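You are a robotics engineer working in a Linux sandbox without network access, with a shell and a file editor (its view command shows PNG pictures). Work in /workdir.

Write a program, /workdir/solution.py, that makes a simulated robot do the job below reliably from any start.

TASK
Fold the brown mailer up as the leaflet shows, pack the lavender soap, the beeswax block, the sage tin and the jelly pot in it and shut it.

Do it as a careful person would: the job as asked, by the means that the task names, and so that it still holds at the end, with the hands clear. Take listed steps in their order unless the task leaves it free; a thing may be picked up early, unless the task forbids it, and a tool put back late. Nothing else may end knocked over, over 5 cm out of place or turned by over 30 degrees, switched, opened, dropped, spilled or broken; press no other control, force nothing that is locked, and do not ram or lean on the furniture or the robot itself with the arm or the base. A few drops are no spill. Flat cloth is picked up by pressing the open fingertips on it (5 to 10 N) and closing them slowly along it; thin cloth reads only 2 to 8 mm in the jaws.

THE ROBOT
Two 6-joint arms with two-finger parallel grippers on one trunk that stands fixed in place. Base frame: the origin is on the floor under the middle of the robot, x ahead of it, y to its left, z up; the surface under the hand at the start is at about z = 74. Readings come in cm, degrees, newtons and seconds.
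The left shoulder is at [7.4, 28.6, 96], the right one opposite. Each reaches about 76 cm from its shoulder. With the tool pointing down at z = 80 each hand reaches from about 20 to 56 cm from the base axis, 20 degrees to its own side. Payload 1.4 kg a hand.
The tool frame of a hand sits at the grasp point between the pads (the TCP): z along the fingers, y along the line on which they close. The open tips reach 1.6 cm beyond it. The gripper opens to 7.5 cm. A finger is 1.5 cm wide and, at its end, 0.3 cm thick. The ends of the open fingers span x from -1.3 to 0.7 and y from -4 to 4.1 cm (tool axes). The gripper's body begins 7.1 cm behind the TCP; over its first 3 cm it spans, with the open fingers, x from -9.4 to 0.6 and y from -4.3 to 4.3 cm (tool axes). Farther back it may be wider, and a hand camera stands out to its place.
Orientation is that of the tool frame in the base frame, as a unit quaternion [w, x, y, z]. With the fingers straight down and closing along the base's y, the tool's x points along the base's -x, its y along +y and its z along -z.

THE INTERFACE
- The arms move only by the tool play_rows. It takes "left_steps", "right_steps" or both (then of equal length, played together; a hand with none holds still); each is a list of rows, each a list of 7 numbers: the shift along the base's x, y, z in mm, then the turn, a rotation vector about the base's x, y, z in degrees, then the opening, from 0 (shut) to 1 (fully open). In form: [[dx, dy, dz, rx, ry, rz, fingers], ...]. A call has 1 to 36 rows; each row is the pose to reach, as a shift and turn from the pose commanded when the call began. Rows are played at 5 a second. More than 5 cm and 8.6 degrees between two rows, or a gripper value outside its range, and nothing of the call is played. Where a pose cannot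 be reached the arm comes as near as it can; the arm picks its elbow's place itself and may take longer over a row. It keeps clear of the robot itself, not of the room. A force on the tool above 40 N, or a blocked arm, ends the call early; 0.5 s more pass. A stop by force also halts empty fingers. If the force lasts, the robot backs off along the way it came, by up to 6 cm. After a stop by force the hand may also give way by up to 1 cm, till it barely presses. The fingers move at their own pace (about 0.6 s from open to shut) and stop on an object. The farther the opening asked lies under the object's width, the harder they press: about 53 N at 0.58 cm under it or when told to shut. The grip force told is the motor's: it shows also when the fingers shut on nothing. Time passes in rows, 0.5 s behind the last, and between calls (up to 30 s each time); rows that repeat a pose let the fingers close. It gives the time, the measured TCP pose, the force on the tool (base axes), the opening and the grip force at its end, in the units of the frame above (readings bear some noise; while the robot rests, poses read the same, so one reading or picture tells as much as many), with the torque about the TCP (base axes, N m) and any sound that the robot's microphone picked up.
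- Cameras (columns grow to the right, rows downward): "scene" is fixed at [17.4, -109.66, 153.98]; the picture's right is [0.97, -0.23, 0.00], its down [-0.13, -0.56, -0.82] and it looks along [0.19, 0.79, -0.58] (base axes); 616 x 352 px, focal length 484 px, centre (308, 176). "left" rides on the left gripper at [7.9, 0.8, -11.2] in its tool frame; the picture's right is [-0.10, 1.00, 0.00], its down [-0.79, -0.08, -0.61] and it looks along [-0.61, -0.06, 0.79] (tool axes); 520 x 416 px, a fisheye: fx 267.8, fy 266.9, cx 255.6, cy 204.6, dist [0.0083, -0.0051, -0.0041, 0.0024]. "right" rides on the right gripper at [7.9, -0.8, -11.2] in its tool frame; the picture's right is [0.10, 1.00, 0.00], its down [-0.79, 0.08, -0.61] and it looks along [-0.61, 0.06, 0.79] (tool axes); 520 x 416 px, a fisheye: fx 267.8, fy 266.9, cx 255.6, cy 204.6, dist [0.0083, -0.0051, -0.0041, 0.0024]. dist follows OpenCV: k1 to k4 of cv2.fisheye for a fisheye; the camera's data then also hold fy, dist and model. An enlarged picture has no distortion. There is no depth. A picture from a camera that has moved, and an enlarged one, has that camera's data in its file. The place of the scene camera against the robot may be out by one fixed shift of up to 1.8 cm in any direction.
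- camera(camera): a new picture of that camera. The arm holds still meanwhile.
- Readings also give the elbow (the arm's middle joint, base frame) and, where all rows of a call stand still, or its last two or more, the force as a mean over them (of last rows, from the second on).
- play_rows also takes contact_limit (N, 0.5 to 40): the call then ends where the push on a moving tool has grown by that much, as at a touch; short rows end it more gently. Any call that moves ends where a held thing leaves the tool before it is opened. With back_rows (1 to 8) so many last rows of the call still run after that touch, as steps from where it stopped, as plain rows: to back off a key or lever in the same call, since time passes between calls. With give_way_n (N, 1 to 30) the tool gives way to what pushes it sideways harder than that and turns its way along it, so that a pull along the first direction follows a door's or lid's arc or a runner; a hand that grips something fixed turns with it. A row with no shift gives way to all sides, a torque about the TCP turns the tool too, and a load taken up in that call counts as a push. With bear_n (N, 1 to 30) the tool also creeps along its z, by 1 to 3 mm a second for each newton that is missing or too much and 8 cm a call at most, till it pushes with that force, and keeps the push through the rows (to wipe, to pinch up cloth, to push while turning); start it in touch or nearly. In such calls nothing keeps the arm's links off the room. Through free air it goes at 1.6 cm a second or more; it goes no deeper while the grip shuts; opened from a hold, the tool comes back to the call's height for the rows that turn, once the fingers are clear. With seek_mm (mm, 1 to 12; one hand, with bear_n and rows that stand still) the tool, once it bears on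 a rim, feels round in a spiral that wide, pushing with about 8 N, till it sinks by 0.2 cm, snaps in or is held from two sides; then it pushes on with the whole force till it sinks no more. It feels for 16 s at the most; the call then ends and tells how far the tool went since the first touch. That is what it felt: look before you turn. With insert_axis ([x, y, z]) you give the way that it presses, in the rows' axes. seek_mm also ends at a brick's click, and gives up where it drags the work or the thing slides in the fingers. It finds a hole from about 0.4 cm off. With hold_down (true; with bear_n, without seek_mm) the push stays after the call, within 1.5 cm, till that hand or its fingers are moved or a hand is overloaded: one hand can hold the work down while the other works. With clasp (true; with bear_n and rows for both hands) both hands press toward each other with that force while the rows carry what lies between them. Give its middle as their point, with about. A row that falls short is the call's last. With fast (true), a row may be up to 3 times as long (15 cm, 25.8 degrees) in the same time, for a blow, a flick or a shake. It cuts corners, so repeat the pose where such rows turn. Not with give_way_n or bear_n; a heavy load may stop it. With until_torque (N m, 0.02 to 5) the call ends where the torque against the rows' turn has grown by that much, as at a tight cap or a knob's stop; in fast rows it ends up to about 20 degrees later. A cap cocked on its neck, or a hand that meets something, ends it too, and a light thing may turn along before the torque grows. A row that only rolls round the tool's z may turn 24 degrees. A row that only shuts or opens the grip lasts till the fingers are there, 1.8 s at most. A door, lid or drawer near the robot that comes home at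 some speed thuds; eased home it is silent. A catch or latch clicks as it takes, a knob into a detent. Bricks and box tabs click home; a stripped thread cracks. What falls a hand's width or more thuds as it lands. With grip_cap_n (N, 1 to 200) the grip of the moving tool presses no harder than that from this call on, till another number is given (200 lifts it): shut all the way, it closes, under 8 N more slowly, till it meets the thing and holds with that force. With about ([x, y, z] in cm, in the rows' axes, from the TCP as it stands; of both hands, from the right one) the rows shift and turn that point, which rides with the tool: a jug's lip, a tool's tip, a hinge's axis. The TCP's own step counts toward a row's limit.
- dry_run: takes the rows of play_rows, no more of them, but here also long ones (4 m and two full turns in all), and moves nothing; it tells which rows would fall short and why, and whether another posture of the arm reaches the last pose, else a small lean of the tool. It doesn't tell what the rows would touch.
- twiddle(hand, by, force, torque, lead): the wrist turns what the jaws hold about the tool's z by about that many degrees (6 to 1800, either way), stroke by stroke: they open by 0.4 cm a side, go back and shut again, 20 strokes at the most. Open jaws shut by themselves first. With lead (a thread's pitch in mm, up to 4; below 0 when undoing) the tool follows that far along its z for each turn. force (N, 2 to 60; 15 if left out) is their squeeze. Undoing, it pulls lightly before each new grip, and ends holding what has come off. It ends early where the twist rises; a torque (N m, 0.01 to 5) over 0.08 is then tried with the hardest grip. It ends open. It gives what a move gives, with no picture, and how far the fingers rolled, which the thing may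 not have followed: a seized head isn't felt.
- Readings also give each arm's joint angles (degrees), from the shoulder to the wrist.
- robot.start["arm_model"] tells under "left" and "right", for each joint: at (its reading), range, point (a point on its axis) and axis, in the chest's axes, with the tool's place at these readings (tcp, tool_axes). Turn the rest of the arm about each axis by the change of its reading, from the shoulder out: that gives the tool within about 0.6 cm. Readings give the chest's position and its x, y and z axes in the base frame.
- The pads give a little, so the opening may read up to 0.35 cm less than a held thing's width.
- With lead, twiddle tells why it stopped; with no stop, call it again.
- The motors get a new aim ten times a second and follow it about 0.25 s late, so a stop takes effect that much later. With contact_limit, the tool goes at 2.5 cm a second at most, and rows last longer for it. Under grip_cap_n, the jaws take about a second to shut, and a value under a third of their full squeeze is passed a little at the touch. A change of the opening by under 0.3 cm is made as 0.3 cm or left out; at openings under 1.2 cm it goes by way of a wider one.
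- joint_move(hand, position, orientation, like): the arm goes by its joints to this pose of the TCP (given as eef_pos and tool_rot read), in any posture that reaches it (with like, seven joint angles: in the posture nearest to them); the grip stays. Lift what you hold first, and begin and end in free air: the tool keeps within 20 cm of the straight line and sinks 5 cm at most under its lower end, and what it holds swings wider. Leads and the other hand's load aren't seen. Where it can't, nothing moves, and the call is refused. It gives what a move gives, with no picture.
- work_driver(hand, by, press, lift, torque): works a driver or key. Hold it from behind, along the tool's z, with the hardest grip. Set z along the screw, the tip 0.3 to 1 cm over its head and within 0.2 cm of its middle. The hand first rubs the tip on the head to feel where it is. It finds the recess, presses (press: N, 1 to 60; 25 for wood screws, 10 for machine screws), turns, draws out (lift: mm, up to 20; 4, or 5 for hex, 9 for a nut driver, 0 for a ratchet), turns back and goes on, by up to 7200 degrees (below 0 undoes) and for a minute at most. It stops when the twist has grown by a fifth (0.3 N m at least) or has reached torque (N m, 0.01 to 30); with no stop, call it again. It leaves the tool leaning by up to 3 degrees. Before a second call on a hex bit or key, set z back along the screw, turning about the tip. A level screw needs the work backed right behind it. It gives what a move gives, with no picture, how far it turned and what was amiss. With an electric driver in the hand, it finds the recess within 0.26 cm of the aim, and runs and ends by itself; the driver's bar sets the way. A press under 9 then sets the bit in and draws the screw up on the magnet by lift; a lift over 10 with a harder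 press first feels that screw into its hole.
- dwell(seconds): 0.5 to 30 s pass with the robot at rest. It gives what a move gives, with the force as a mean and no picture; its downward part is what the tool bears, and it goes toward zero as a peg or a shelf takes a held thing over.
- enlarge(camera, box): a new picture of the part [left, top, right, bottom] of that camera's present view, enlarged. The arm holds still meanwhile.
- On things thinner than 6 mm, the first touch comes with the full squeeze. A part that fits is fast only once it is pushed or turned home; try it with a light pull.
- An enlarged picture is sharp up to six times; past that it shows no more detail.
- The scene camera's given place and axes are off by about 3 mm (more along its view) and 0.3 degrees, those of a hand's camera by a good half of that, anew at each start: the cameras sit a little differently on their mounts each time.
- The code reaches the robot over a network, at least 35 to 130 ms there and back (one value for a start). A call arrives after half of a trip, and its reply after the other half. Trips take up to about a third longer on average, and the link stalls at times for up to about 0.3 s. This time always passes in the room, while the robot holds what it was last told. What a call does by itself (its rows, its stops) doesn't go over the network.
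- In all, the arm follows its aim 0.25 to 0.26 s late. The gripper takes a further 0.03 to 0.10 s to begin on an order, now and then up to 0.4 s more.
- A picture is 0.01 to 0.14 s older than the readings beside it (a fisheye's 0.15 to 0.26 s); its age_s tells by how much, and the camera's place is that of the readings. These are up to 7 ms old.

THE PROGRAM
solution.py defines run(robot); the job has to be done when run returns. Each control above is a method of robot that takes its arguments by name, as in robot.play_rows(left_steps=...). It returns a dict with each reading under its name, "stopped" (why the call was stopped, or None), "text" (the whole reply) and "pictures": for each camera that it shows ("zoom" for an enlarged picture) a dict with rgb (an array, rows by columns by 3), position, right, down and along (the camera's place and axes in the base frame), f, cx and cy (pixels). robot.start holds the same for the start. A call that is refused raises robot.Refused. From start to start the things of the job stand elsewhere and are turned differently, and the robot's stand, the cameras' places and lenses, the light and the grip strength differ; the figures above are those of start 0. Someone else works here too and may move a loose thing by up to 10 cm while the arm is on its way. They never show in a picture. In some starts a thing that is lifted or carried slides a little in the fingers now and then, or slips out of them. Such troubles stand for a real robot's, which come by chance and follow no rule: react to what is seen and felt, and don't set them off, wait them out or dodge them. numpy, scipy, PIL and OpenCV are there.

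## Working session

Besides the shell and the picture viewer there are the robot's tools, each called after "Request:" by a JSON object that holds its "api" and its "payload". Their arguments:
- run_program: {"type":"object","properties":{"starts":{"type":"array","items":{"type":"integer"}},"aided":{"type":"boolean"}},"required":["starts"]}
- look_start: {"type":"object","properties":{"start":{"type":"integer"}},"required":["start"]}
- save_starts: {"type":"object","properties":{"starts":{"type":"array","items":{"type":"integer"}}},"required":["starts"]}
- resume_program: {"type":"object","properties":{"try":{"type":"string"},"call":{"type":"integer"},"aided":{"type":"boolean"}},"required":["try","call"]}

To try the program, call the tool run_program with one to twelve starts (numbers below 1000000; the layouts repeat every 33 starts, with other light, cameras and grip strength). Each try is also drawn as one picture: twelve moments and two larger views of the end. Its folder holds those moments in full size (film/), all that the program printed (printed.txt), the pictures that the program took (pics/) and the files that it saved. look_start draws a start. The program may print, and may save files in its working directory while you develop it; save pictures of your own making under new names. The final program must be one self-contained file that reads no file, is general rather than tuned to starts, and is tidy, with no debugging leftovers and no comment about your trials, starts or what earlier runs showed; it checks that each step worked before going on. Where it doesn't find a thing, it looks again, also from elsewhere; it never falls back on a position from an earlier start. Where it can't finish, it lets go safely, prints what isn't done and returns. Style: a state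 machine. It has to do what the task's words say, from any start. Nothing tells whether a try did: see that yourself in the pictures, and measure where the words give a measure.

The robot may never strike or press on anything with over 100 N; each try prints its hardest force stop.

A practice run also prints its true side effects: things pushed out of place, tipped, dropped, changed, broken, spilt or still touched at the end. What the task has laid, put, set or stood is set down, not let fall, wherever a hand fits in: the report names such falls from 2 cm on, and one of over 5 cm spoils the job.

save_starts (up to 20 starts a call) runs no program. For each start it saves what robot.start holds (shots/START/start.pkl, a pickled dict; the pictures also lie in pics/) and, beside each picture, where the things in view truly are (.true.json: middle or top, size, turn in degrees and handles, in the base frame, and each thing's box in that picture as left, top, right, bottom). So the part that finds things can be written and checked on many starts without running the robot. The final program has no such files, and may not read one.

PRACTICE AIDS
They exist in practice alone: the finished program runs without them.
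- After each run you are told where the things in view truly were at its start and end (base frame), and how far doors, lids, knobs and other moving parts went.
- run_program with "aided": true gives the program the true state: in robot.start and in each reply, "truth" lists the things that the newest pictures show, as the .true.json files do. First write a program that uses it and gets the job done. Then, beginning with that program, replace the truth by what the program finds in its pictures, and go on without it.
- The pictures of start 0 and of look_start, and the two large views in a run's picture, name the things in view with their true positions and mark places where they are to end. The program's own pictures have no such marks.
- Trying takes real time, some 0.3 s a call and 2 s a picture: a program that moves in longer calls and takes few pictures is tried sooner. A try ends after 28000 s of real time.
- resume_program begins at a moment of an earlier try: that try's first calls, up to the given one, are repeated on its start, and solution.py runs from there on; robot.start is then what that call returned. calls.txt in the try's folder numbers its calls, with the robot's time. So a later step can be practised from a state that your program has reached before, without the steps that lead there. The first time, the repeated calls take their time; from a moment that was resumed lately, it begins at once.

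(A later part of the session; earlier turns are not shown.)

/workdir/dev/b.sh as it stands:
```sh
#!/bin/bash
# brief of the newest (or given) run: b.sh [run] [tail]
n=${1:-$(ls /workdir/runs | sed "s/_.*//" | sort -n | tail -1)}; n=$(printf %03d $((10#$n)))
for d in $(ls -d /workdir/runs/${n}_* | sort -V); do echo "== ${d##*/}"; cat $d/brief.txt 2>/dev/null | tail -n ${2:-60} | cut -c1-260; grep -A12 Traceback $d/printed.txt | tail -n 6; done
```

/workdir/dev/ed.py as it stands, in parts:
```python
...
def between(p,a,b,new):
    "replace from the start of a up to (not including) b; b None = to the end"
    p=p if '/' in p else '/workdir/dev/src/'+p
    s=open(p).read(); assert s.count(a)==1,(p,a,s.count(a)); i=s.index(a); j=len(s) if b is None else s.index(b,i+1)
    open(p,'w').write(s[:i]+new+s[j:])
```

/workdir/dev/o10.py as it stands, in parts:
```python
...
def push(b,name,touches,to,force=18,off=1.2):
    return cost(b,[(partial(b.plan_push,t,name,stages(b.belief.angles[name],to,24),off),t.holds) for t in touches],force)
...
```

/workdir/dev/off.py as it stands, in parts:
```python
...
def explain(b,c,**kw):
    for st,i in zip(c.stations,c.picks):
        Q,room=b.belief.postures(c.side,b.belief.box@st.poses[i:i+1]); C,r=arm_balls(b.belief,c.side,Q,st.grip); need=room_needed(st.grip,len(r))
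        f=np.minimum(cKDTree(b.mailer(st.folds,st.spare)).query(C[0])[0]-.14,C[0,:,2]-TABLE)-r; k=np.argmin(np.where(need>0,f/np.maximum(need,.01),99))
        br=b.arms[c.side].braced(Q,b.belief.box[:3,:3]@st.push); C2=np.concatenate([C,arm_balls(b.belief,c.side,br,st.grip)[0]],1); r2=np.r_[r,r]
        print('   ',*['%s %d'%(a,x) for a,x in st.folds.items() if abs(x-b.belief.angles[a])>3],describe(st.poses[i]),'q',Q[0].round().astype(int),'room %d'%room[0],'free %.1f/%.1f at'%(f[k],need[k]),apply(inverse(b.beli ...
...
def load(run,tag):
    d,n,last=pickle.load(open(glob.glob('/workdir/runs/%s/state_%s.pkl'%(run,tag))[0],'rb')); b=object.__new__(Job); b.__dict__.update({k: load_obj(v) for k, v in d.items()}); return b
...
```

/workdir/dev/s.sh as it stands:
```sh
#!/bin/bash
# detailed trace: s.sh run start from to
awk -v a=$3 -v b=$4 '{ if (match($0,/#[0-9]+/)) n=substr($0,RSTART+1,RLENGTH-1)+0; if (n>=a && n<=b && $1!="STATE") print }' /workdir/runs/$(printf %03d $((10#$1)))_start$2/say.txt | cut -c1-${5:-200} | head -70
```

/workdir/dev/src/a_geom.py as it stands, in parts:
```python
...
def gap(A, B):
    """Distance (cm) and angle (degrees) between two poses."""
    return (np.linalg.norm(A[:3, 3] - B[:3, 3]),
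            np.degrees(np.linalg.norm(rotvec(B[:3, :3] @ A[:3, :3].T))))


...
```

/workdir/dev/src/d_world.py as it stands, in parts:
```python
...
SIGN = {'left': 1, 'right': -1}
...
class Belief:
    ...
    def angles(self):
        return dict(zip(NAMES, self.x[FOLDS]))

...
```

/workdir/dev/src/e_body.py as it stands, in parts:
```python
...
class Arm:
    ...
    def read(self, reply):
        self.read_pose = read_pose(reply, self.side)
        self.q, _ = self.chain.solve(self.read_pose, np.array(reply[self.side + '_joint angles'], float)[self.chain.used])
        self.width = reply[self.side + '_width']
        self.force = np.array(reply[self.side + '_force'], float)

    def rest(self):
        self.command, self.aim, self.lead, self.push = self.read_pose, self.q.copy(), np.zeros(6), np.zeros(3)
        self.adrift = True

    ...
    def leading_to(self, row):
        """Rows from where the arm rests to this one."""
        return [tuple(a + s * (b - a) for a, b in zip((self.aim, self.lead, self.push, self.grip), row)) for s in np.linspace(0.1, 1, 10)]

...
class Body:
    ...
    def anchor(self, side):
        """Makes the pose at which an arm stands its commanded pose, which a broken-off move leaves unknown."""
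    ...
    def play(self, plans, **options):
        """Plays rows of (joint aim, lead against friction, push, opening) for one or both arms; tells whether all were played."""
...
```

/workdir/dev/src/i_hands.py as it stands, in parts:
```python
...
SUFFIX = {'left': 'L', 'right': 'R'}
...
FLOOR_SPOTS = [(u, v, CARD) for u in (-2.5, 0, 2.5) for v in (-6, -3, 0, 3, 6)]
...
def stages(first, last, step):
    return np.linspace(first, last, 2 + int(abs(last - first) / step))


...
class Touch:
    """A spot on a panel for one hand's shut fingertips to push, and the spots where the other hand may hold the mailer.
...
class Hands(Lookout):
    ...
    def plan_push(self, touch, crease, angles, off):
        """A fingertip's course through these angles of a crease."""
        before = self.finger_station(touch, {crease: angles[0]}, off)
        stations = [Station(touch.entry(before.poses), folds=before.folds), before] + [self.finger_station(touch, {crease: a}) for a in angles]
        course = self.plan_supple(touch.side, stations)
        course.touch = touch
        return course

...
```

```bash
cd /workdir/dev; cat src/k_pack.py; cat x_t.py; cat off.py; cat ed.py
```

```text
# ---------------------------------------------------------------- carrying the goods

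SLOTS = {'jelly pot': (3.3, 5.2), 'sage tin': (-1.9, 5.0), 'lavender soap': (0.4, -5.3), 'beeswax block': (0.4, -0.2)}


def slot_of(thing):
    return flat_pose(*SLOTS[thing.name], 0, CARD)


class Packer(Folder):
    """Takes the goods up and sets them down."""

    def __init__(self, robot):
        super().__init__(robot)
        self.carried = self.held = None

    def plan_setting(self, side, thing, held, places, width, heights):
        """How a hand is to stand at a thing that lies at one of these places, and above it."""
        settings, dislike = thing.settings()
        poses = (np.array(places)[:, None] @ settings @ held).reshape(-1, 4, 4)
        return self.plan_rigid(side, [Station(poses, width, dislike=np.tile(dislike, len(places)))]
                               + [Station(shifted(poses, z * Z), width) for z in heights])

    def plan_take(self, side, thing, lean):
        return self.plan_setting(side, thing, thing.held(lean), [inverse(self.belief.box) @ thing.pose], min(thing.size[1] + 2.6, OPEN), (4,))

    def plan_put(self, side, thing, held, places):
        return self.plan_setting(side, thing, held, places, thing.size[1] + 0.7, (3.5, 7.2) if places[0][2, 3] > CARD / 2 else (2.3,))

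    def plan_carry(self, thing, places):
        """The hand and the lean of its fingers with which a thing gets to one of these places best."""
        best = AWKWARD, None, None
        for side in sorted(SIDES, key=lambda side: -SIGN[side] * thing.pose[1, 3]):
            for lean in (25, 35, 15, 45, 0):
                take = self.plan_take(side, thing, lean).cost
                if take < best[0] > 0.7:
                    put = self.plan_put(side, thing, thing.held(lean), places).cost
                    best = min(best, (max(take, put) + 0.3 * min(take, put), side, lean), key=lambda plan: plan[0])
        return best[1:]

    def spot(self, side, thing, shift, degrees):
        """Fits a thing to a picture from close by; gives the motion from where it was thought to be."""
        before = thing.pose
        found, score = thing.fit(*self.sight(self.shoot(side)), before, shift, 0.5, degrees)
        if score < thing.least:
            thing.pose = None
            raise Trouble(f'the {thing.name} is not where it was')
        thing.pose = pose(turn(Z, wrap(yaw_of(found) - yaw_of(before), 180)) @ before[:3, :3], found[:3, 3])
        return thing.pose @ inverse(before)

    def take_up(self, thing, places):
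        self.let_go()
        self.mind(but=thing)
        side, lean = self.plan_carry(thing, places)
        if side is None:
            raise Trouble(f'no hand can carry the {thing.name}')
        self.retire(OTHER[side])
        for shift, degrees in ((1.6, 60), (0.8, 15), (0.8, 15)):
            self.mind(but=thing)
            course = self.plan_take(side, thing, lean)
            self.mind()
            if course.cost >= AWKWARD:
                raise Trouble(f'the {side} hand finds no room at the {thing.name}')
            self.bring(side, course.ways[1])
            self.settle([side])
            planned = self.belief.box @ course.ways[0].T
            down = self.spot(side, thing, shift, degrees) @ planned
            if np.less(gap(planned, down), (1.0, 8)).all():
                break
        self.move({side: [shifted(down, 3.5 * Z), down]}, speed=1.2)
        self.settle([side], 0.2, 2)
        self.busy.add(side)
        self.grip(side, 0, grip_cap_n=25)
        self.carrier, self.carried = side, thing
        self.held = thing.held(np.degrees(np.arctan2(-down[2, 0], -down[2, 2])))
        self.check_grip()
        self.move({side: shifted(down, 2.3 * Z)}, speed=1.0)
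        self.check_grip()
        self.mind(but=thing)
        self.fit_held(self.shoot(side))

    def check_grip(self):
        thing = self.carried
        if abs(self.arms[self.carrier].width + 0.2 - thing.size[1]) > 0.55:
            self.carrier = self.carried = thing.pose = None
            raise Trouble(f'the {thing.name} is not in the fingers')

    def fit_held(self, shot):
        found, score = self.carried.fit(shot['view'], shot['mount'], inverse(self.held), 0.4, 0.3, 2)
        if score > self.carried.least:
            found[1, 3] = 0
            self.held = inverse(found)

    def set_down(self, places):
        side, thing = self.carrier, self.carried
        self.mind(but=thing)
        course = self.plan_put(side, thing, self.held, places)
        if course.cost >= AWKWARD:
            raise Trouble(f'the {side} hand finds no room to set the {thing.name} down')
        setting, rise = course.ways[0].T @ inverse(self.held), course.ways[-1].T[2, 3] - course.ways[0].T[2, 3]
        self.bring(side, Way(course.ways[-1].T), load=thing.load(self.held))
        self.settle([side])
        self.check_grip()
        self.fit_held(self.watch(side) if rise > 5 else self.shoot(side))
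        down = setting @ self.held
        self.go({side: [shifted(down, rise * Z), shifted(down, 1.2 * Z)]}, speed=1.2)
        self.settle([side], tries=2)
        self.go({side: shifted(down, -(0.3 if rise > 5 else 0.7) * Z)}, speed=0.5)
        self.check_grip()
        self.grip(side, course.ways[0].grip if rise > 5 else thing.size[1] + 2)
        place = self.tool(side) @ inverse(self.held)
        thing.pose = flat_pose(*place[:2, 3], yaw_of(place), TABLE + places[0][2, 3])
        self.carrier = self.carried = None
        self.go({side: shifted(down, max(rise, 4) * Z)}, speed=1.2, grip_cap_n=200)
        self.busy.discard(side)
        self.mind()
import inspect, time
def describe(T):
    z = T[:3, 2]; return '(%d %d c%d)' % (np.degrees(np.arctan2(z[0], -z[2])), np.degrees(np.arctan2(z[1], -z[2])), yaw_of(T))
SEEN = {}
def changes(b):
    m, a = truth_of(b.robot.last); out = []
    if m:
        p = (*m['centre'][:2], m['yaw'] + 90, m['tilt'])
        if np.abs(np.subtract(p, SEEN.get('box', (0,) * 4)) * (1, 1, .2, .2)).max() > .25: SEEN['box'] = p; out.append('BOX %.1f %.1f %d t%d' % p)
    for k, v in a.items():
        if abs(v - SEEN.get(k, 0)) > 1.9: SEEN[k] = v; out.append('%s %d' % (k, round(v)))
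    for t in b.robot.last.get('truth', []):
        if not t['name'].startswith('brown') and 'centre' in t:
            p = (*t['centre'], t.get('tilt', 0))
            if np.abs(np.subtract(p, SEEN.get(t['name'], (0,) * 4)) * (1, 1, 1, .1)).max() > .3:
                SEEN[t['name']] = p; out.append('%s %s t%d' % (t['name'].split()[1].upper(), apply(inverse(b.belief.box), t['centre']), p[3]))
    snd = [l[:90] for l in b.robot.last['text'].split('\n') if re.search('sound|heard|reach|would|click', l)]
    return ' '.join(out + snd + ([str(b.robot.last['stopped'])[:90]] if b.robot.last['stopped'] else []))
def caller():
    return '<'.join('%s' % f.function for f in inspect.stack(0)[2:7] if f.function not in ('go', 'shove', 'move', 'w', 'bring', 'prepare', 'approach', '<lambda>', 'watch', 'dev_shove'))[:22]
def traced(cls, name, after):
    f = getattr(cls, name)
    def w(self, *a, **k):
        t = time.process_time(); r = f(self, *a, **k); after(self, r, time.process_time() - t, *a); return r
    setattr(cls, name, w)
def _move(b, r, t, paths):
    Bi = inverse(b.belief.box); s = ''
    for h in paths:
        if h == getattr(b, 'holder', None) and len(paths) > 1: continue
        p = apply(Bi @ b.tool(h), TIP * Z); s += ' %s%s lag%s F%s w%.1f' % (h[0], p, apply(Bi @ b.aimed(h), TIP * Z) - p, np.round(b.arms[h].force).astype(int), b.arms[h].width)
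    say('#%d' % b.robot.n, caller() + re.sub(r' +', ' ', s).replace('[ ', '[').replace(' ]', ']'), '|', changes(b))
def _follow(b, r, t, side, *a):
    c = changes(b)
    if c or not r: say('#%d' % b.robot.n, 'TRAVEL', side, r, c)
def _plan(b, c, t, side, *a):
  if not re.search('plan_setting|overlook|prying', '<'.join(f.function for f in inspect.stack(0)[2:7])): say('   plan', caller(), side[0], '%.1f' % c.cost, '%.0fs' % t, describe(c.ways[0].T), describe(c.ways[-1].T), apply(c.ways[0].T, TIP * Z))
def _route(b, r, t, side, *a):
    if r is None or t > 8: say('   route', side, r is not None, '%.0fs' % t)
traced(Body, 'move', _move); traced(Body, 'follow', _follow); traced(Planner, 'plan_rigid', _plan); traced(Planner, 'plan_supple', _plan); traced(Planner, 'route', _route)
def sync(b, spread=1.5):
    m, a = truth_of(b.robot.last)
    for k, v in a.items(): b.belief.expect(k, v, spread if abs(v) > 1 else .2)
def truth_box(b):
    m, a = truth_of(b.robot.last)
    if m:
        b.belief.box = flat_pose(m['centre'][0], m['centre'][1], m['yaw'] + 90)
        for i, s in ((36, .15), (37, .15), (41, .008)): b.belief.reset(i, s)
    sync(b)
def truth_things(b):
    for t in b.robot.last.get('truth', []):
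        for g in b.things:
            if g.name == t['name']: g.pose = flat_pose(*t['centre'][:2], t['yaw'], t['centre'][2] - g.size[2] / 2)
_shove = Hands.shove
def dev_shove(self, side, path, speed=1.0):
    slow = globals().get('SLOW')
    if not slow: return _shove(self, side, path, speed)
    for way in path:
        _shove(self, side, [way], speed)
        if 'h' in slow: self.robot.camera(camera=side)
        if 'o' in slow: self.robot.camera(camera=OTHER[side])
        if 'LAST' in globals() and self.robot.n > int(LAST): raise Stop()
Hands.shove = dev_shove
from lib import *
import base64,zlib,time
for f in ('x_base.py','x_t.py'): exec(open(f).read())
np.set_printoptions(precision=1,suppress=True,linewidth=200)
VERBOSE=[False]
def say(*a):
    if VERBOSE[0]: print(*a)
def offline(k,tag,cls=None):
    d,n,last=pickle.load(open(rundir(k)+'/state_%s.pkl'%tag,'rb')); b=object.__new__(cls or Hands); b.__dict__.update({k: load_obj(v) for k, v in d.items()})
    if not hasattr(b,'cloud'): b.cloud=np.array([[200.,0,0]]); b.holder=None; b.most=dict.fromkeys(NAMES,0.); b.keep=.66
    return b
def explain(b,c,**kw):
    for st,i in zip(c.stations,c.picks):
        Q,room=b.belief.postures(c.side,b.belief.box@st.poses[i:i+1]); C,r=arm_balls(b.belief,c.side,Q,st.grip); need=room_needed(st.grip,len(r))
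        f=np.minimum(cKDTree(b.mailer(st.folds,st.spare)).query(C[0])[0]-.14,C[0,:,2]-TABLE)-r; k=np.argmin(np.where(need>0,f/np.maximum(need,.01),99))
        br=b.arms[c.side].braced(Q,b.belief.box[:3,:3]@st.push); C2=np.concatenate([C,arm_balls(b.belief,c.side,br,st.grip)[0]],1); r2=np.r_[r,r]
        print('   ',*['%s %d'%(a,x) for a,x in st.folds.items() if abs(x-b.belief.angles[a])>3],describe(st.poses[i]),'q',Q[0].round().astype(int),'room %d'%room[0],'free %.1f/%.1f at'%(f[k],need[k]),apply(inverse(b.belief.box),C[0,k]),'plate %.1f'%room_to_plate(C2,r2)[0],'arm %.1f'%room_between(C2,r2,kw['others'])[0] if 'others' in kw else '','dis %.1f cost %.1f'%(st.dislike[i],b.awkwardness(c.side,st,wanted=np.arange(len(st.poses))==i,**kw)[i]))
def table(b,c,labels,**kw):
    C=np.array([b.awkwardness(c.side,st,**kw) for st in c.stations]).T
    R=np.array([b.belief.postures(c.side,b.belief.box@st.poses)[1] for st in c.stations]).T
    for l,row,r in zip(labels,C,R):
        if np.isfinite(row).sum()>=len(row)//2-1: print(l,' '.join('%5.1f'%x if np.isfinite(x) else ('  j%2d'%min(-q,99) if q<=3 else '  hit') for x,q in zip(row,r)))
class Fake:
    def __init__(s,i): s.start=load_start(i); s.n=0; s.last=s.start
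def fresh(i,cls=None):
    b=(cls or Hands)(Fake(i)); T=start_truth(i); b.belief.box=true_box(T); b.things=make_things()
    for g in b.things:
        t=T.get(g.name)
        if t: g.pose=flat_pose(*t['centre'][:2],t['yaw'])
    return b
def load(run,tag):
    d,n,last=pickle.load(open(glob.glob('/workdir/runs/%s/state_%s.pkl'%(run,tag))[0],'rb')); b=object.__new__(Job); b.__dict__.update({k: load_obj(v) for k, v in d.items()}); return b
def free(b):
    for g in b.things: g.pose=None
    b.far_end=b.mailer()[:,0].max(); b.mind()
def sub(p,*pairs):
    p=p if '/' in p else '/workdir/dev/src/'+p
    s=open(p).read()
    for a,b in pairs:
        assert s.count(a)>=1,(p,a)
        s=s.replace(a,b)
    open(p,'w').write(s)
def between(p,a,b,new):
    "replace from the start of a up to (not including) b; b None = to the end"
    p=p if '/' in p else '/workdir/dev/src/'+p
    s=open(p).read(); assert s.count(a)==1,(p,a,s.count(a)); i=s.index(a); j=len(s) if b is None else s.index(b,i+1)
    open(p,'w').write(s[:i]+new+s[j:])
```

```bash
cd /workdir/dev; ./b.sh 81 | cut -c1-170 | head -120; nproc; free -g | head -2
```

```text
== 081_start4
#0 survey | BOX 36.3 2.7 -29
#15 clear | TIN [41.7 32.8 75.2]
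#36 back_wall flick_ear:r | beR 5
#55 back_wall flick_ear:r | beR 17
#68 back_wall pry:r | back 25
#99 back_wall bend:back | back 39
#116 back_wall bend:back | back 85 lid 8 beR -2
#135 front_wall haul scoop_front:l | BOX 43.1 0.7 -10 front 40 back 76
#180 front_wall haul bend:front | BOX 42.1 0.3 -5 front 89 feL -14 feR -14(b0)
#218 ears bend:feR | front 81 feR 91
#239 ears bend:beR | back 34 beR 71
#254 ears bend:beR | beR 94
#271 ears bend:feL | feL 94
#293 ears bend:beL | back 39 beL 86
#306 side_walls bend:front | front 89
#325 side_walls bend:back | back 54
#344 side_walls raise_flap:r | oR 37
#362 side_walls roll:r=0 press_home:r !! #380 Tro the mailer is not where it was @ watch<approach<press_home | oR 71(b90) tR 38(b90) iR 37(b90)
#380 recover | oR 52(b85) tR 24(b90) iR 25(b90) feR 91(b96)
#392 side_walls bend:back | BOX 41.3 0.5 -8 oR 52(b97) tR 24(b90) iR 24(b90) feR 91(b97)
#408 side_walls roll:r=0 press_home:r=0 | oR 40(b95) tR 19(b90) iR 20(b90) feR 88(b96) beR 88
#441 side_walls bend:back | oR 40(b95) tR 19(b90) iR 20(b90) feR 88(b96)
#459 side_walls roll:r=0 press_home:r=0 | oR 40(b94) tR 19(b92) iR 20(b90) feR 88(b96)
#488 side_walls bend:back | oR 40(b94) tR 19(b94) iR 20(b90) feR 88(b96)
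#507 side_walls roll:r=0 press_home:r=0 | oR 40(b87) tR 19(b92) iR 20(b90) feR 87(b96) beR 84(b90)
#538 side_walls bend:back | oR 40(b87) tR 19(b91) iR 20(b90) feR 87(b96)
#557 side_walls roll:r=0 press_home:r=0 | tR 24(b27) iR 25
#593 side_walls bend:back | tR 24(b12) iR 25(b38)
#609 side_walls roll:r=0 press_home:r=0 | oR 52(b44) tR 24(b48) iR 34(b133) feR 91(b88) beR 94(b90)
#644 side_walls bend:back | BOX 40.3 0.7 -11 oR 52(b44) tR 24(b48) iR 34(b133)
#664 side_walls roll:r=0 press_home:r=0 | oR 52(b45) tR 27(b50) iR 34(b131)
#700 side_walls bend:back !! #718 Tro the mailer is not where it was @ watch<gauge | BOX 34.5 3.0 -33 boxerr[5.7 -2.4 21.5] oR 52(b45) tR 27(b50) iR 34(b131)
#718 recover | tR 27(b12) iR 34(b51)
#729 side_walls roll:r !! #729 NoR the hands find no room @ choose<prepare<roll | tR 27(b12) iR 34(b51)
END #729 cpu 239 real 2424
== 081_start9
#0 survey | BOX 38.7 7.8 6
#16 clear | SOAP [45.2 -33.4 75.2]
#38 clear !! #52 Tro the right hand did not get to [ 32.7 -33.9  78.8] @ bring<set_down | POT [54.7 -14.4 75.9] err[-0.5 7.5 0.]
#52 recover !! #52 Tro the jelly pot is not in the fingers @ check_grip | 
#52 recover | 
#64 clear | POT [54.3 -30.1 75.9]
#102 back_wall flick_ear:r | beR 7
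#119 back_wall pry:r | back 18
#156 back_wall bend:back | back 35 wR 16
#177 back_wall bend:back | back 83 lid 10 beR -2
#197 front_wall haul scoop_front:l !! #217 Tro the left hand did not get to [27.   7.  81.1] @ bring<scoop_front | BOX 40.7 0.6 -2
#217 recover | 
#228 front_wall scoop_front:l !! #230 Tro the left hand did not get to [26.9  7.2 81.1] @ bring<scoop_front | 
#230 recover | 
#242 front_wall scoop_front:l | BOX 42.0 0.9 -12 front 20 back 74
#283 front_wall haul scoop_front:l | BOX 41.1 0.4 -10 front 56(b47) wR 11
#339 front_wall haul bend:front | BOX 41.3 -0.5 -3 front 97 feL -42(b0) feR -42(b0)
#383 ears bend:feL | front 92 feL -42(b180) feR -42(b0)
#405 ears bend:beL | back 59 feL -42(b180) beL 67 feR -42(b0)
#420 ears bend:beL | feL -42(b180) beL 97 feR -42(b0)
#433 ears bend:feR | BOX 44.0 2.9 -5 front 82 feL -42(b182) feR -40(b93)
#462 ears haul bend:beR !! #485 Tro the left hand slid off the mailer @ check_hold<bear_down<hold<prepare<bend<crease | BOX 41.3 0.3 0 back 64 feL -39(b182) feR -40(b93)
#485 recover | feL -39(b182) feR -40(b93)
#497 ears bend:beR | back 68 feL -39(b181) feR -40(b181) beR 90
#523 side_walls bend:front | front 97 feL -39(b181) feR -40(b181)
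#541 side_walls bend:back | back 81 feL -39(b181) feR -40(b181)
#559 side_walls raise_flap:r | front 92 feL -39(b181) oR 36 feR -42(b181)
#582 side_walls roll:r=0 press_home:r=0 | front 84(b91) feL -39(b181) oR 52 tR 39 iR 67 feR -42(b181)
#615 side_walls bend:back !! #636 Tro the mailer is not where it was @ watch<inspect<gauge | front 84(b91) feL -39(b181) feR -42(b181)
#636 recover | feL -39(b181) tR 39(b71) feR -42(b181)
#648 side_walls roll:r=0 press_home:r=0 | feL -39(b182) oR 12(b1) tR 26(b125) iR 48(b133) feR -42(b183)
#681 side_walls bend:back | feL -39(b182) oR 24(b6) tR 36(b124) iR 61(b116) feR -42(b183)
#700 side_walls raise_flap:r !! #714 Tro the mailer is not where it was @ watch<approach<prepare<flick<raise_flap | feL -39(b182) oR 24(b6) tR 36(b124) iR 61(b116) feR -4
#714 recover | feL -39(b182) oR 23(b6) tR 36(b124) iR 61(b116) feR -42(b183)
#726 side_walls bend:front !! #728 Tro the mailer is not where it was @ watch<hold<prepare<bend | feL -39(b182) oR 23(b6) tR 36(b124) iR 61(b116) feR -42(b183)
END #728 cpu 185 real 2071
== 081_start12
#0 survey | BOX 28.2 -0.6 26
#14 clear | SOAP [45.1 -32.7 75.2]
#37 back_wall flick_ear:r | beR 11
#56 back_wall pry:r | BOX 27.5 0.3 25 back 23 wR 0(b-7)
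#92 back_wall bend:back | back 38 wR 12
#113 back_wall bend:back haul | BOX 34.8 -2.5 24
#134 back_wall bend:back !! #141 Tro the left hand slid off the mailer @ check_hold<bear_down<hold<prepare<bend<crease | 
#141 recover | 
#152 back_wall bend:back | back 84(b89) lid 7(b1) beR -2
#170 front_wall haul scoop_front:l !! #189 Tro the left hand did not get to [26.3  5.  81.1] @ bring<scoop_front | BOX 40.9 -0.5 3
#189 recover | 
#199 front_wall scoop_front:l !! #201 Tro the left hand did not get to [26.2  5.  81.1] @ bring<scoop_front | 
#201 recover | 
#212 front_wall scoop_front:l !! #214 Tro the left hand did not get to [26.1  5.  81.1] @ bring<scoop_front | 
END #214 cpu 47 real 566
== 081_start16
#0 survey | BOX 45.9 -11.4 32
#14 clear | SOAP [38.6 -36.2 75.2]
#42 clear | TIN [42.6 33.1 75.2]
#66 clear | BLOCK [54.1 32.7 75.]
#92 back_wall flick_ear:l | 
#113 back_wall flick_ear:l | beL 16
#128 back_wall pry:l | back 20
#163 back_wall bend:back | back 39
#181 back_wall bend:back | back 84(b87) lid 10(b6) beL -2
#200 front_wall haul scoop_front:r !! #220 Tro the right hand did not get to [28.3 -8.1 81.1] @ bring<scoop_front | BOX 41.8 -1.0 6
#220 recover | 
#231 front_wall scoop_front:r | BOX 43.3 -1.0 12 front 42 back 76
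#261 front_wall haul bend:front | BOX 42.4 -0.7 5 front 93 feL -30(b0) feR -30(b0)
#297 ears bend:feL | front 84 feL 92 feR -30(b0)
#317 ears bend:beL | back 70 beL 90 feR -30(b0)
#332 ears bend:feR !! #353 Tro the mailer is not where it was @ watch<gauge | BOX 46.2 4.1 25 boxerr[-4.3 -4.3 -20.2] front 79(b84) feR -27(b108)
#353 recover | feR -27(b108)
#365 ears haul bend:beR | BOX 42.2 -0.4 5 feR -26(b108) beR 88
#402 side_walls bend:front | front 92 feR -26(b179)
#422 side_walls bend:back | back 84 feR -26(b180)
#439 side_walls raise_flap:r !! #439 NoR the hands find no room @ choose<prepare<flick<raise_flap | feR -26(b180)
#439 recover | feR -26(b180)
#451 side_walls raise_flap:l !! #451 NoR the hands find no room @ choose<prepare<flick<raise_flap | feR -26(b180)
#451 recover | feR -26(b180)
#462 side_walls raise_flap:l !! #462 NoR the hands find no room @ choose<prepare<flick<raise_flap | feR -26(b180)
END #462 cpu 93 real 1335
== 081_start23
#0 survey | BOX 35.3 -15.4 -22
#14 clear | POT [35.7 -50.6 75.9]
#38 clear !! #38 Tro no hand can carry the lavender soap @ take_up | 
2
               total        used        free      shared  buff/cache   available
Mem:               3           0           3           0           0           3
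```

```bash
cd /workdir/dev; ./s.sh 81 4 198 217 190; echo; ./s.sh 81 9 360 382 190; echo;  ./s.sh 81 4 239 253 190; echo; ./s.sh 81 9 405 419 190; echo; ./s.sh 81 16 317 331 190
```

```text
   #198 look l 0.74 [41.4  0.4] -5.1 
#199 touch_down<hold l[-0. 14. 1.2] lag[-0. -0.2 -0.1] F[0 0 1] w0.0 | 
#201 touch_down<hold l[0.1 13.8 0.6] lag[-0.3 -0.1 -0.2] F[1 0 3] w0.0 | 
#202 bear_down<hold l[-0.1 14.2 0.1] lag[0.2 -0.4 0.5] F[0 1 25] w0.0 | 
   #207 look r 0.7 [41.6  0.3] -5.3 
#208 bend<crease r[-10.6 3.4 1.3] lag[0.1 0.2 0.2] F[-2 -5 1] w0.0 | 
#209 bend r[-3.4 3.1 2.8] lag[0.7 -0. -0.3] F[-8 -2 10] w0.0 | front 138 frontearL -4 frontearR -3
#210 bend r[-3.3 3.1 2.5] lag[1.4 -0.3 -0.5] F[-11 -2 12] w0.0 | front 141 frontearL -8 frontearR -8
#211 bend r[-3.2 3.1 2.4] lag[1.6 -0.5 -0.8] F[-9 0 14] w0.0 | frontearL -12 frontearR -12
#212 bend r[-3.2 3.1 2.3] lag[1.6 -0.5 -1.] F[-10 -1 15] w0.0 | front 144 frontearL -15 frontearR -15
#214 bend r[-8.5 2.9 3.3] lag[-0.1 0.5 0.6] F[1 3 -2] w0.0 | front 89
#215 reach_for<bend r[-10.5 2.9 6.9] lag[-0. 0.4 0.4] F[0 0 -1] w0.0 | 
   #216 look r 0.93 [41.9  0.4] -5.2 front 86~1(89) frontearR -0~0(-14)

   #362 look r 0.53 [41.2 -0.2] -2.2 front 48~1(56)
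#363 touch_down<hold r[-1.1 -14.5 1.2] lag[0.6 0.7 -0.] F[-1 0 1] w0.0 | 
#366 touch_down<hold r[-1.2 -14.4 0.2] lag[0.8 0.6 0.1] F[1 0 3] w0.0 | 
#367 bear_down<hold r[-1.2 -14.8 -0.1] lag[0. 0.4 0.5] F[0 0 26] w0.0 | 
   #372 look l 0.44 [41.6 -0.3] -2.6 front 48~1(56)
#373 bend<crease l[-10.8 -3. 1.9] lag[0.2 -0.4 0.2] F[0 2 1] w0.0 | 
#374 bend l[-3. -3.6 3.5] lag[0.2 0. -1.] F[-10 3 11] w0.0 | frontearR -7 front 141 frontearL -6
#375 bend l[-2.9 -3.6 3.2] lag[0.7 0.1 -1.4] F[-11 6 17] w0.0 | frontearR -14 front 144 frontearL -14
#376 bend l[-2.7 -3.5 3.] lag[0.9 0.4 -1.8] F[-12 2 20] w0.0 | frontearR -21 front 147 frontearL -21
#377 bend l[-2.7 -3.5 2.9] lag[1. 0.6 -1.6] F[-10 1 20] w0.0 | frontearR -26 frontearL -26
#379 bend l[-8.3 -3.3 3.7] lag[-0.4 -0.1 0.2] F[2 -3 0] w0.0 | front 97 frontearR -42 frontearL -42
#380 reach_for<bend l[-10.4 -2.9 7.3] lag[-0.1 0.2 0.] F[1 -2 -1] w0.0 | 
   #381 look l 0.77 [41.2 -0.1] -2.6 front 94~1(97) frontearL 0~0(-42) frontearR -0~0(-42)

   #239 look r 0.64 [41.5  0.3] -5.1 frontearR 92~2(91)
   #243 look r 0.7 [41.7  0.4] -5.0 
#244 bend<crease r[8.9 -13.5 2.1] lag[-0.2 0.2 -0.3] F[-1 0 1] w0.0 | 
#245 bend r[3.6 -6.2 2.3] lag[0.3 0.2 0.1] F[-4 0 1] w0.0 | backearR 118 back 36
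#246 bend r[4.1 -5.9 2.4] lag[0.1 0.2 0.] F[-4 -1 2] w0.0 | backearR 122 back 27
#248 bend r[3. -11.5 2.2] lag[0.4 0. 0.6] F[-1 0 -2] w0.0 | backearR 71 back 34
#249 reach_for<bend r[2.2 -14.8 4.4] lag[-0. 0. 0.4] F[2 0 -2] w0.0 | 
   #250 look r 0.8 [41.6  0.3] -5.0 back 34~1(34) backearR 71~1(71)
   #252 look r 0.78 [41.5  0.3] -5.0 backearR 71~35(71)
#239 ears bend:beR | back 34 beR 71
   plan plan_push<choose<bend r 0.1 0s (31 58 c-177) (31 58 c-177) [  4.7 -15.5   5.8]

   #405 look l 0.65 [41.3 -0.2] -2.4 frontearL 180~1(-42) frontearR -0~0(-42)
   #410 look l 0.76 [41.2 -0.2] -2.7 frontearR -0~0(-42)
#411 bend<crease l[8.9 14. 1.2] lag[-0.2 -0.3 0.3] F[-4 -1 1] w0.0 | 
#412 bend l[3.3 6.6 1.7] lag[1. -0.6 0.8] F[-5 5 3] w0.0 | backearL 136
#413 bend l[3.5 6.6 1.] lag[1.5 -1.1 1.5] F[-6 6 4] w0.0 | backearL 142 front 94
#414 bend l[3.8 6.4 0.8] lag[1.7 -1.1 1.4] F[-7 6 5] w0.0 | BOX 41.5 -0.7 -4 t0 backearL 135 back 67
#416 bend l[4.1 11.7 3.3] lag[-0.2 -0.1 0.1] F[-2 0 0] w0.0 | backearL 67 back 53
#417 reach_for<bend l[2.4 14.4 5.2] lag[-0.4 0.2 0.2] F[2 -1 -2] w0.0 | 
   #418 look l 0.78 [41.4 -0.1] -4.4 back 59~1(?) frontearL 180~1(-42) backearL 67~1(67) frontearR -0~0(-42)
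#419 TRAVEL left True back 59
#405 ears bend:beL | back 59 feL -42(b180) beL 67 feR -42(b0)
   plan plan_push<choose<bend l 0.2 0s (42 -55 c-144) (42 -55 c-144) [ 3.1 15.7  5.2]

   #317 look l 0.85 [41.7 -0.1] 4.7 frontearL 92~2(92) frontearR 0~0(-30)
   #322 look l 0.91 [41.8 -0.4] 4.3 frontearR 0~0(-30)
#323 bend<crease l[9.1 13.4 1.7] lag[-0.3 -0. -0.2] F[-5 -2 1] w0.0 | 
#324 bend l[4.5 6.1 2.9] lag[-0.5 -0.2 -0.4] F[-2 1 3] w0.0 | backearL 151 back 70
#326 bend l[3.1 11.3 2.2] lag[0.2 0.1 0.6] F[-1 0 -2] w0.0 | backearL 91
#327 reach_for<bend l[2.2 14.4 4.5] lag[-0.1 0.2 0.3] F[1 0 -1] w0.0 | 
   #328 look l 0.89 [41.6 -0.2] 4.3 back 69~1(70) backearL 89~1(90) frontearR 0~0(-30)
   #330 look l 0.81 [41.7 -0.2] 4.5 backearL 89~35(90) frontearR 0~0(-30)
#317 ears bend:beL | back 70 beL 90 feR -30(b0)
   plan plan_push<choose<bend r 0.4 1s (23 20 c103) (-5 29 c100) [ -9.6 -14.2   5.5]
   plan plan_hold<choose<bend l 0.4 1s (17 -10 c-178) (17 -10 c-178) [0.6 2.7 0.5]
```

```bash
cd /workdir/dev; grep -n -B3 -A1 "#239 look" /workdir/runs/081_start4/say.txt | cut -c1-200; cat > /tmp/a.py <<'E'
exec(open('/workdir/dev/off.py').read())
for run,tag,side in (('081_start4',239,'right'),('081_start9',405,'left'),('081_start16',317,'left')):
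    b=load(run,tag); ear='backear'+SUFFIX[side]
    print(run,{k:round(v) for k,v in b.belief.angles.items() if abs(v)>1})
    t=Touch(side,ear,(8.2,13.5*SIGN[side]),FLOOR_SPOTS)
    c=b.plan_push(t,ear,stages(-3,148,24),1.2); explain(b,c)
E
python3 /tmp/a.py | cut -c1-200
```

```text
181-#235 bend r[-2.5 -11.2 2.] lag[0.3 -0. 0.2] F[2 0 -2] w0.0 | frontearR 91
182-#236 reach_for<bend r[-3. -13. 5.4] lag[0.1 -0. 0.2] F[1 0 -2] w0.0 | 
183-   #237 look r 0.8 [41.5  0.3] -4.9 front 82~1(81) frontearR 91~1(91)
184:   #239 look r 0.64 [41.5  0.3] -5.1 frontearR 92~2(91)
185-#218 ears bend:feR | front 81 feR 91Traceback (most recent call last):
  File "/tmp/a.py", line 1, in <module>
    exec(open('/workdir/dev/off.py').read())
    ~~~~^^^^^^^^^^^^^^^^^^^^^^^^^^^^^^^^^^^^
  File "<string>", line 1, in <module>
ModuleNotFoundError: No module named 'lib'
```

```bash
cd /workdir/dev; cat > r.sh <<'E'
#!/bin/bash
# runs a snippet (stdin) with off.py loaded
cd /workdir/dev; (echo "exec(open('off.py').read())"; cat) > /workdir/dev/_r$$.py; OMP_NUM_THREADS=1 python3 _r$$.py 2>&1 | cut -c1-${1:-200} | tail -n ${2:-70}; rm _r$$.py
E
chmod +x r.sh; cat lib.py | head -30; sed -n 185,190p /workdir/runs/081_start4/say.txt; tail -n +2 /tmp/a.py | ./r.sh
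```

```text
import sys,glob,json,pickle,os
for _f in sorted(glob.glob('/workdir/dev/src/*.py')): exec(compile(open(_f).read(),_f,'exec'))
np.set_printoptions(precision=2,suppress=True,linewidth=200)
def load_pic(path):
    c=json.load(open(path[:-3]+'json')); c['rgb']=cv2.imread(path)[...,::-1].copy(); return c
def load_start(i): return pickle.load(open(f'/workdir/shots/{i}/start.pkl','rb'))
def start_truth(i):
    T={}
    for c in ['scene','left','right']:
        for t in json.load(open(f'/workdir/shots/{i}/pics/000_{c}.true.json'))['things']: T[t['name']]=t
    return T
def true_box(T):
    c=T['brown mailer']['centre']; a=T['brown mailer']['yaw']+90
    if 'brown mailer left inner wall' in T and 'brown mailer right inner wall' in T:
        d=np.array(T['brown mailer left inner wall']['handles'][0])-T['brown mailer right inner wall']['handles'][0]; a=np.degrees(np.arctan2(-d[0],d[1]))
    return flat_pose(c[0],c[1],a)
def draw(view,cam_in_box,angles,sc=2,color=(0,255,0),im=None):
    if im is None: im=cv2.resize(view.rgb[...,::-1],None,fx=sc,fy=sc,interpolation=cv2.INTER_CUBIC)
    poses=panel_poses(angles); Ci=inverse(cam_in_box)
    Ts=np.array([poses[n] for n in NAMES])[EDGE_PANEL]
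    P=np.einsum('nij,nj->ni',Ts[:,:3,:3],EDGE_PLACE)+Ts[:,:3,3]
    s=np.sign(np.einsum('ni,ni->n',Ts[:,:3,2],cam_in_box[:3,3]-P)); P=P+Ts[:,:3,2]*s[:,None]*CARD/2
    w,b=first_hit(poses,cam_in_box[:3,3],P)
    for p,v in zip(view.project(apply(Ci,P)),b>0.97):
        if v and abs(p).max()<5000: cv2.circle(im,tuple(int(x) for x in ((p+.5)*sc-.5)*16),16,color,-1,cv2.LINE_AA,4)
    return im
def load_log(d):
    L=[]
    with open(d+'/log.pkl','rb') as f:
        while True:
#218 ears bend:feR | front 81 feR 91
STATE 239 at call 239
   plan plan_push<choose<bend r 1.6 1s (-14 49 c-148) (42 55 c144) [  9.4 -16.3   4.4]
   #243 look r 0.7 [41.7  0.4] -5.0 
#244 bend<crease r[8.9 -13.5 2.1] lag[-0.2 0.2 -0.3] F[-1 0 1] w0.0 | 
#245 bend r[3.6 -6.2 2.3] lag[0.3 0.2 0.1] F[-4 0 1] w0.0 | backearR 118 back 36
081_start4 {'front': 81, 'back': 77, 'lid': 5, 'frontearL': -12, 'frontearR': 92, 'backearR': -2}
    (-14 49 c-148) q [  1  64  59  64  41 -39] room 24 free 5.5/1.3 at [ 13.8 -18.9  14.4] plate 17.9  dis 0.0 cost 0.0
    (-14 49 c-148) q [  5  65  63  54  41 -33] room 33 free 2.8/1.3 at [ 11.  -17.1  10.9] plate 17.8  dis 0.6 cost 0.6
    (-23 59 c-152) q [  3  69  61  61  31 -40] room 27 free 0.2/0.4 at [  7.9 -15.8   3.9] plate 17.2  dis 0.4 cost 1.7
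    backearR 18 (-23 59 c-152) q [  3  65  68  56  31 -39] room 29 free 0.8/0.4 at [  6.4 -15.7   4.3] plate 17.8  dis 0.1 cost 0.2
    backearR 40 (-5 59 c-168) q [ 3 54 94 24 31 -9] room 29 free 2.9/1.3 at [  9.6 -18.   11.2] plate 19.1  dis 0.2 cost 0.2
    backearR 61 (14 59 c175) q [  3  47 113  -7  35  21] room 32 free 3.1/1.3 at [  8.  -18.3  10.8] plate 16.3  dis 0.2 cost 0.2
    backearR 83 (31 58 c159) q [  5  45 127 -34  43  48] room 40 free 3.1/1.3 at [  5.3 -21.4   4.6] plate 14.5  dis 0.2 cost 0.2
    backearR 104 (31 58 c159) q [  8  45 126 -36  44  51] room 42 free 2.4/1.3 at [  6.4 -16.8  10.2] plate 14.8  dis 0.1 cost 0.1
    backearR 126 (42 55 c144) q [ 13  46 135 -55  57  74] room 33 free 2.0/1.3 at [  4.5 -20.    3.5] plate 12.4  dis 0.1 cost 0.1
    backearR 148 (42 55 c144) q [ 15  47 132 -54  58  75] room 34 free 1.7/1.3 at [ -8.3 -10.7   9.9] plate 12.8  dis 0.1 cost 0.2
081_start9 {'front': 92, 'back': 70, 'lid': 9, 'frontearL': 180, 'backearR': -2, 'wingR': 11}
    (0 -50 c166) q [  1  70  50  63  38 -20] room 24 free 5.8/1.3 at [13.2 20.4 13.7] plate 15.9  dis 0.0 cost 0.0
    (-5 -59 c168) q [  3  82  39  66  28 -21] room 19 free 0.7/0.4 at [ 8.8 15.9  3.4] plate 14.1  dis 1.0 cost 1.1
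    (14 -59 c-175) q [ 1 65 76 29 29  8] room 26 free 0.4/0.4 at [ 7.2 16.1  3.7] plate 16.8  dis 1.4 cost 1.6
    backearL 18 (-5 -59 c178) q [ 2 74 56 58 28 -2] room 26 free 0.6/0.4 at [ 6.3 15.9  4.2] plate 15.2  dis 0.2 cost 0.3
    backearL 40 (14 -59 c-175) q [ 2 58 88 22 29 10] room 27 free 0.9/0.4 at [ 4.5 15.2  4.7] plate 17.8  dis 0.2 cost 0.3
    backearL 61 (31 -58 c-170) q [  4  48 109  -8  35  20] room 32 free 3.2/1.3 at [ 9.5 18.3 10.2] plate 17.2  dis 0.2 cost 0.2
    backearL 83 (42 -55 c-165) q [  8  43 122 -30  45  27] room 42 free 2.3/1.3 at [ 7.2 16.8 11.7] plate 15.3  dis 0.2 cost 0.2
    backearL 104 (50 -51 c-161) q [ 14  40 131 -43  58  29] room 44 free 3.0/1.3 at [ 5.9 16.4 11.3] plate 13.2  dis 0.1 cost 0.2
    backearL 126 (50 -51 c-161) q [ 17  42 130 -45  61  31] room 42 free 2.3/1.3 at [-10.1  13.4   4.5] plate 12.8  dis 0.1 cost 0.1
    backearL 148 (50 -51 c-161) q [ 18  44 127 -45  62  32] room 43 free 1.5/1.3 at [ 6.6 13.4 10.3] plate 13.1  dis 0.1 cost 0.2
081_start16 {'front': 85, 'back': 77, 'lid': 9, 'frontearL': 92, 'backearL': -2}
    (-5 -59 c168) q [ -4  63  72  48  29 -17] room 26 free 4.5/1.2 at [10.8 26.2  5.7] plate 17.9  dis 0.0 cost 0.0
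    (-23 -59 c162) q [  1  80  44  70  30 -18] room 18 free 2.2/1.2 at [11.9 22.4  3.4] plate 15.5  dis 0.4 cost 0.5
    (-23 -59 c162) q [  1  76  53  66  30 -18] room 22 free 0.3/0.4 at [ 8.  15.9  3.8] plate 16.1  dis 0.4 cost 0.9
    backearL 18 (-23 -59 c162) q [  1  71  62  61  29 -17] room 27 free 0.9/0.4 at [ 6.5 15.7  4.1] plate 16.8  dis 0.1 cost 0.2
    backearL 40 (-5 -59 c168) q [ 2 55 92 26 29 -5] room 26 free 3.1/1.3 at [ 9.6 18.  11.2] plate 18.9  dis 0.2 cost 0.2
    backearL 61 (14 -59 c-175) q [  2  48 112  -6  32  25] room 30 free 3.1/1.3 at [ 8.  18.3 10.8] plate 16.6  dis 0.2 cost 0.2
    backearL 83 (31 -58 c-159) q [  4  45 126 -32  40  52] room 37 free 3.0/1.3 at [ 5.3 21.4  4.6] plate 14.8  dis 0.2 cost 0.2
    backearL 104 (31 -58 c-159) q [  7  46 126 -34  42  55] room 39 free 2.1/1.3 at [ 6.4 16.8 10.1] plate 15.1  dis 0.1 cost 0.2
    backearL 126 (42 -55 c-144) q [ 11  47 134 -53  54  78] room 34 free 1.9/1.3 at [ 4.5 20.   3.5] plate 12.6  dis 0.1 cost 0.2
    backearL 148 (42 -55 c-144) q [ 13  48 132 -53  55  79] room 35 free 1.8/1.3 at [ 5.1 18.6  3.3] plate 12.9  dis 0.1 cost 0.2
```

```bash
cd /workdir/dev
python3 - <<'E'
from ed import *
between('e_body.py',"            for side in plans:\n                arm = self.arms[side]\n                arm.command, arm.aim","            card_left =",
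"""            for side in plans:
                arm = self.arms[side]
                arm.command, arm.aim, arm.lead, arm.push, arm.grip = asked[side][last]
            for side, arm in self.arms.items():
                if reply['stopped'] or side in short:
                    before = arm.aim, arm.lead, arm.push, arm.grip
                    arm.rest()
                    if side not in plans and before[2].any():
                        self.anchor(side)
                        self.play({side: arm.leading_to(before)})
            for side, arm in self.arms.items():
                if not arm.push.any() and (arm.adrift or gap(arm.read_pose, arm.command)[0] > 4):
                    self.anchor(side)
""")
E
cat build.py; cat x_base.py | head -70
```

```text
import sys,glob
def text(extra=()):
    return ''.join(open(f).read() for f in sorted(glob.glob('/workdir/dev/src/*.py')))+''.join('\n\n'+open(f).read() for f in extra)
if __name__=='__main__':
    import base64,zlib,pickle
    args=[a for a in sys.argv[1:] if ':' not in a and '=' not in a]; t=text(['/workdir/dev/x_base.py']+['/workdir/dev/'+a for a in args] if args else [])
    states=[]
    for a in sys.argv[1:]:
        if ':' in a:
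            k,tag,*opts=a.split(':'); f=glob.glob('/workdir/runs/%s/state_%s.pkl'%(k,tag))[0]
            print(f, 'call', pickle.load(open(f,'rb'))[1])
            states.append((base64.b64encode(zlib.compress(open(f,'rb').read())),dict(o.split('=') for o in opts)))
        elif '=' in a: t+='\n%s=%r\n'%tuple(a.split('='))
    if states: t+='\nSTATE=%r\n'%states
    compile(t,'solution.py','exec')
    open('/workdir/solution.py','w').write(t)
import json, pickle
class Log:
    """dev wrapper: records every call"""
    def __init__(s, robot):
        s.r = robot; s.start = robot.start; s.Refused = robot.Refused; s.log = []; s.last = robot.start
        s.f = open('log.pkl', 'wb'); s.n = 0; s.add('start', {}, robot.start)
    def add(s, name, kw, r):
        pickle.dump(dict(n=s.n, name=name, kw=kw, r={k: v for k, v in r.items() if k != 'pictures'}), s.f); s.f.flush()
    def __getattr__(s, name):
        def call(**kw):
            r = getattr(s.r, name)(**kw); s.n += 1; s.add(name, kw, r); s.last = r
            return r
        return call

np.set_printoptions(precision=1, suppress=True, linewidth=200)
TN = {'front wall': 'front', 'back wall': 'back', 'lid': 'lid', 'tuck flap': 'tuck'}
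for _s, _n in (('L', 'left'), ('R', 'right')):
    TN.update({_n + ' outer wall': 'outer' + _s, _n + ' wall top': 'top' + _s, _n + ' inner wall': 'inner' + _s, _n + ' front ear': 'frontear' + _s, _n + ' back ear': 'backear' + _s, _n + ' lid wing': 'wing' + _s})
def truth_of(r):
    T = {t['name']: t for t in r.get('truth', [])}
    return T.get('brown mailer'), {TN[n[13:]]: t['now'] for n, t in T.items() if n[13:] in TN}
def tell(b, tag, *sides):
    m, a = truth_of(b.robot.last)
    s = ' '.join('%s %s>%s F%s w%.1f' % (h[0], apply(inverse(b.belief.box) @ b.tool(h), [0, 0, TIP]), apply(inverse(b.belief.box) @ b.aimed(h), [0, 0, TIP]), np.round(b.arms[h].force), b.arms[h].width) for h in sides)
    snd = [l for l in b.robot.last['text'].split('\n') if 'sound' in l or 'heard' in l]
    say('#%d' % b.robot.n, tag, s, '|', m and '%s %d %d' % (m['centre'], m['yaw'] + 90, m['tilt']), {k: round(v, 1) if abs(v) < 10 else round(v) for k, v in a.items() if abs(v) > 2}, b.robot.last['stopped'] or '', *snd)
def zoom(b, point=None, size=45):
    c = b.scene
    p = (b.belief.box[:3, 3] + [0, 0, 4] if point is None else apply(b.belief.box, point)) - c['position']; z = p @ c['along']
    u = c['cx'] + c['f'] * (p @ c['right']) / z; v = c['cy'] + c['f'] * (p @ c['down']) / z; w = max(52, c['f'] * size / z / 2)
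    return b.robot.enlarge(camera='scene', box=[int(max(0, u - w)), int(max(0, v - w * .57)), int(min(616, u + w)), int(min(352, v + w * .57))])
def dev_start(robot):
    b = Body(Log(robot)); b.scene = {k: v for k, v in robot.start['pictures']['scene'].items() if k != 'rgb'}; m, _ = truth_of(robot.start)
    b.belief.box = flat_pose(m['centre'][0], m['centre'][1], m['yaw'] + 90)
    for i, s in ((36, .5), (37, .5), (41, .01)): b.belief.reset(i, s)
    return b
def dump_obj(o):
    if isinstance(o, Thing): return ('THING', o.name, {k: v for k, v in o.__dict__.items() if k not in ('tint', 'edges', 'tinted', 'shell')})
    if isinstance(o, View): return ('OBJ', 'View', {k: v for k, v in o.__dict__.items() if k in ('height', 'width', 'f', 'centre', 'dist', 'read_pose')})
    if isinstance(o, (Belief, Chain, Arm)): return ('OBJ', type(o).__name__, {k: dump_obj(v) for k, v in o.__dict__.items()})
    if isinstance(o, dict): return {k: dump_obj(v) for k, v in o.items()}
    if isinstance(o, list): return [dump_obj(v) for v in o]
    return o
def load_obj(o):
    if isinstance(o, tuple) and len(o) == 3 and isinstance(o[0], str) and o[0] == 'THING':
        r = [t for t in make_things() if t.name == o[1]][0]; r.__dict__.update(o[2]); return r
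    if isinstance(o, tuple) and len(o) == 3 and isinstance(o[0], str) and o[0] == 'OBJ':
        r = object.__new__(globals()[o[1]]); r.__dict__.update({k: load_obj(v) for k, v in o[2].items()}); return r
    if isinstance(o, dict): return {k: load_obj(v) for k, v in o.items()}
    if isinstance(o, list): return [load_obj(v) for v in o]
    return o
def save_state(b, tag):
    d = {k: dump_obj(v) for k, v in b.__dict__.items() if k not in ('robot', 'reply', 'overview', 'survey')}
    pickle.dump((d, b.robot.n, {k: v for k, v in b.robot.last.items() if k != 'pictures'}), open('state_%s.pkl' % tag, 'wb'))
    say('STATE', tag, 'at call', b.robot.n)
def resume(robot, cls=None):
    import base64, zlib
    def unlike(x):
        d, n, last = x[0]; s = robot.start
        if 'left_joint angles' in s: return sum(np.linalg.norm(d['arms'][h][2]['read_pose'][:3, 3] - s[h + '_eef_pos']) for h in SIDES)
        return sum(np.linalg.norm((d['arms'][h][2]['read_pose'] @ d['mounts'][h])[:3, 3] - p['position']) for h, p in s['pictures'].items() if h in SIDES)
    (d, n, last), opts = min(((pickle.loads(zlib.decompress(base64.b64decode(s))), o) for s, o in STATE), key=unlike)
    globals().update(opts)
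    b = object.__new__(cls or Body); b.__dict__.update({k: load_obj(v) for k, v in d.items()}); b.robot = Log(robot); b.robot.n = n; b.robot.last = last; b.reply = last; b.overview = [None]
    for a in b.arms.values(): a.adrift = getattr(a, 'adrift', True)
    return b
def say(*a):
    with open('say.txt', 'a') as f: print(*a, file=f)

def brief(*a):
```

```bash
cd /workdir/dev; python3 build.py x_t.py x_r.py 081_start4:239:SLOW=o:LAST=272
```

```text
/workdir/runs/081_start4/state_239.pkl call 239
```

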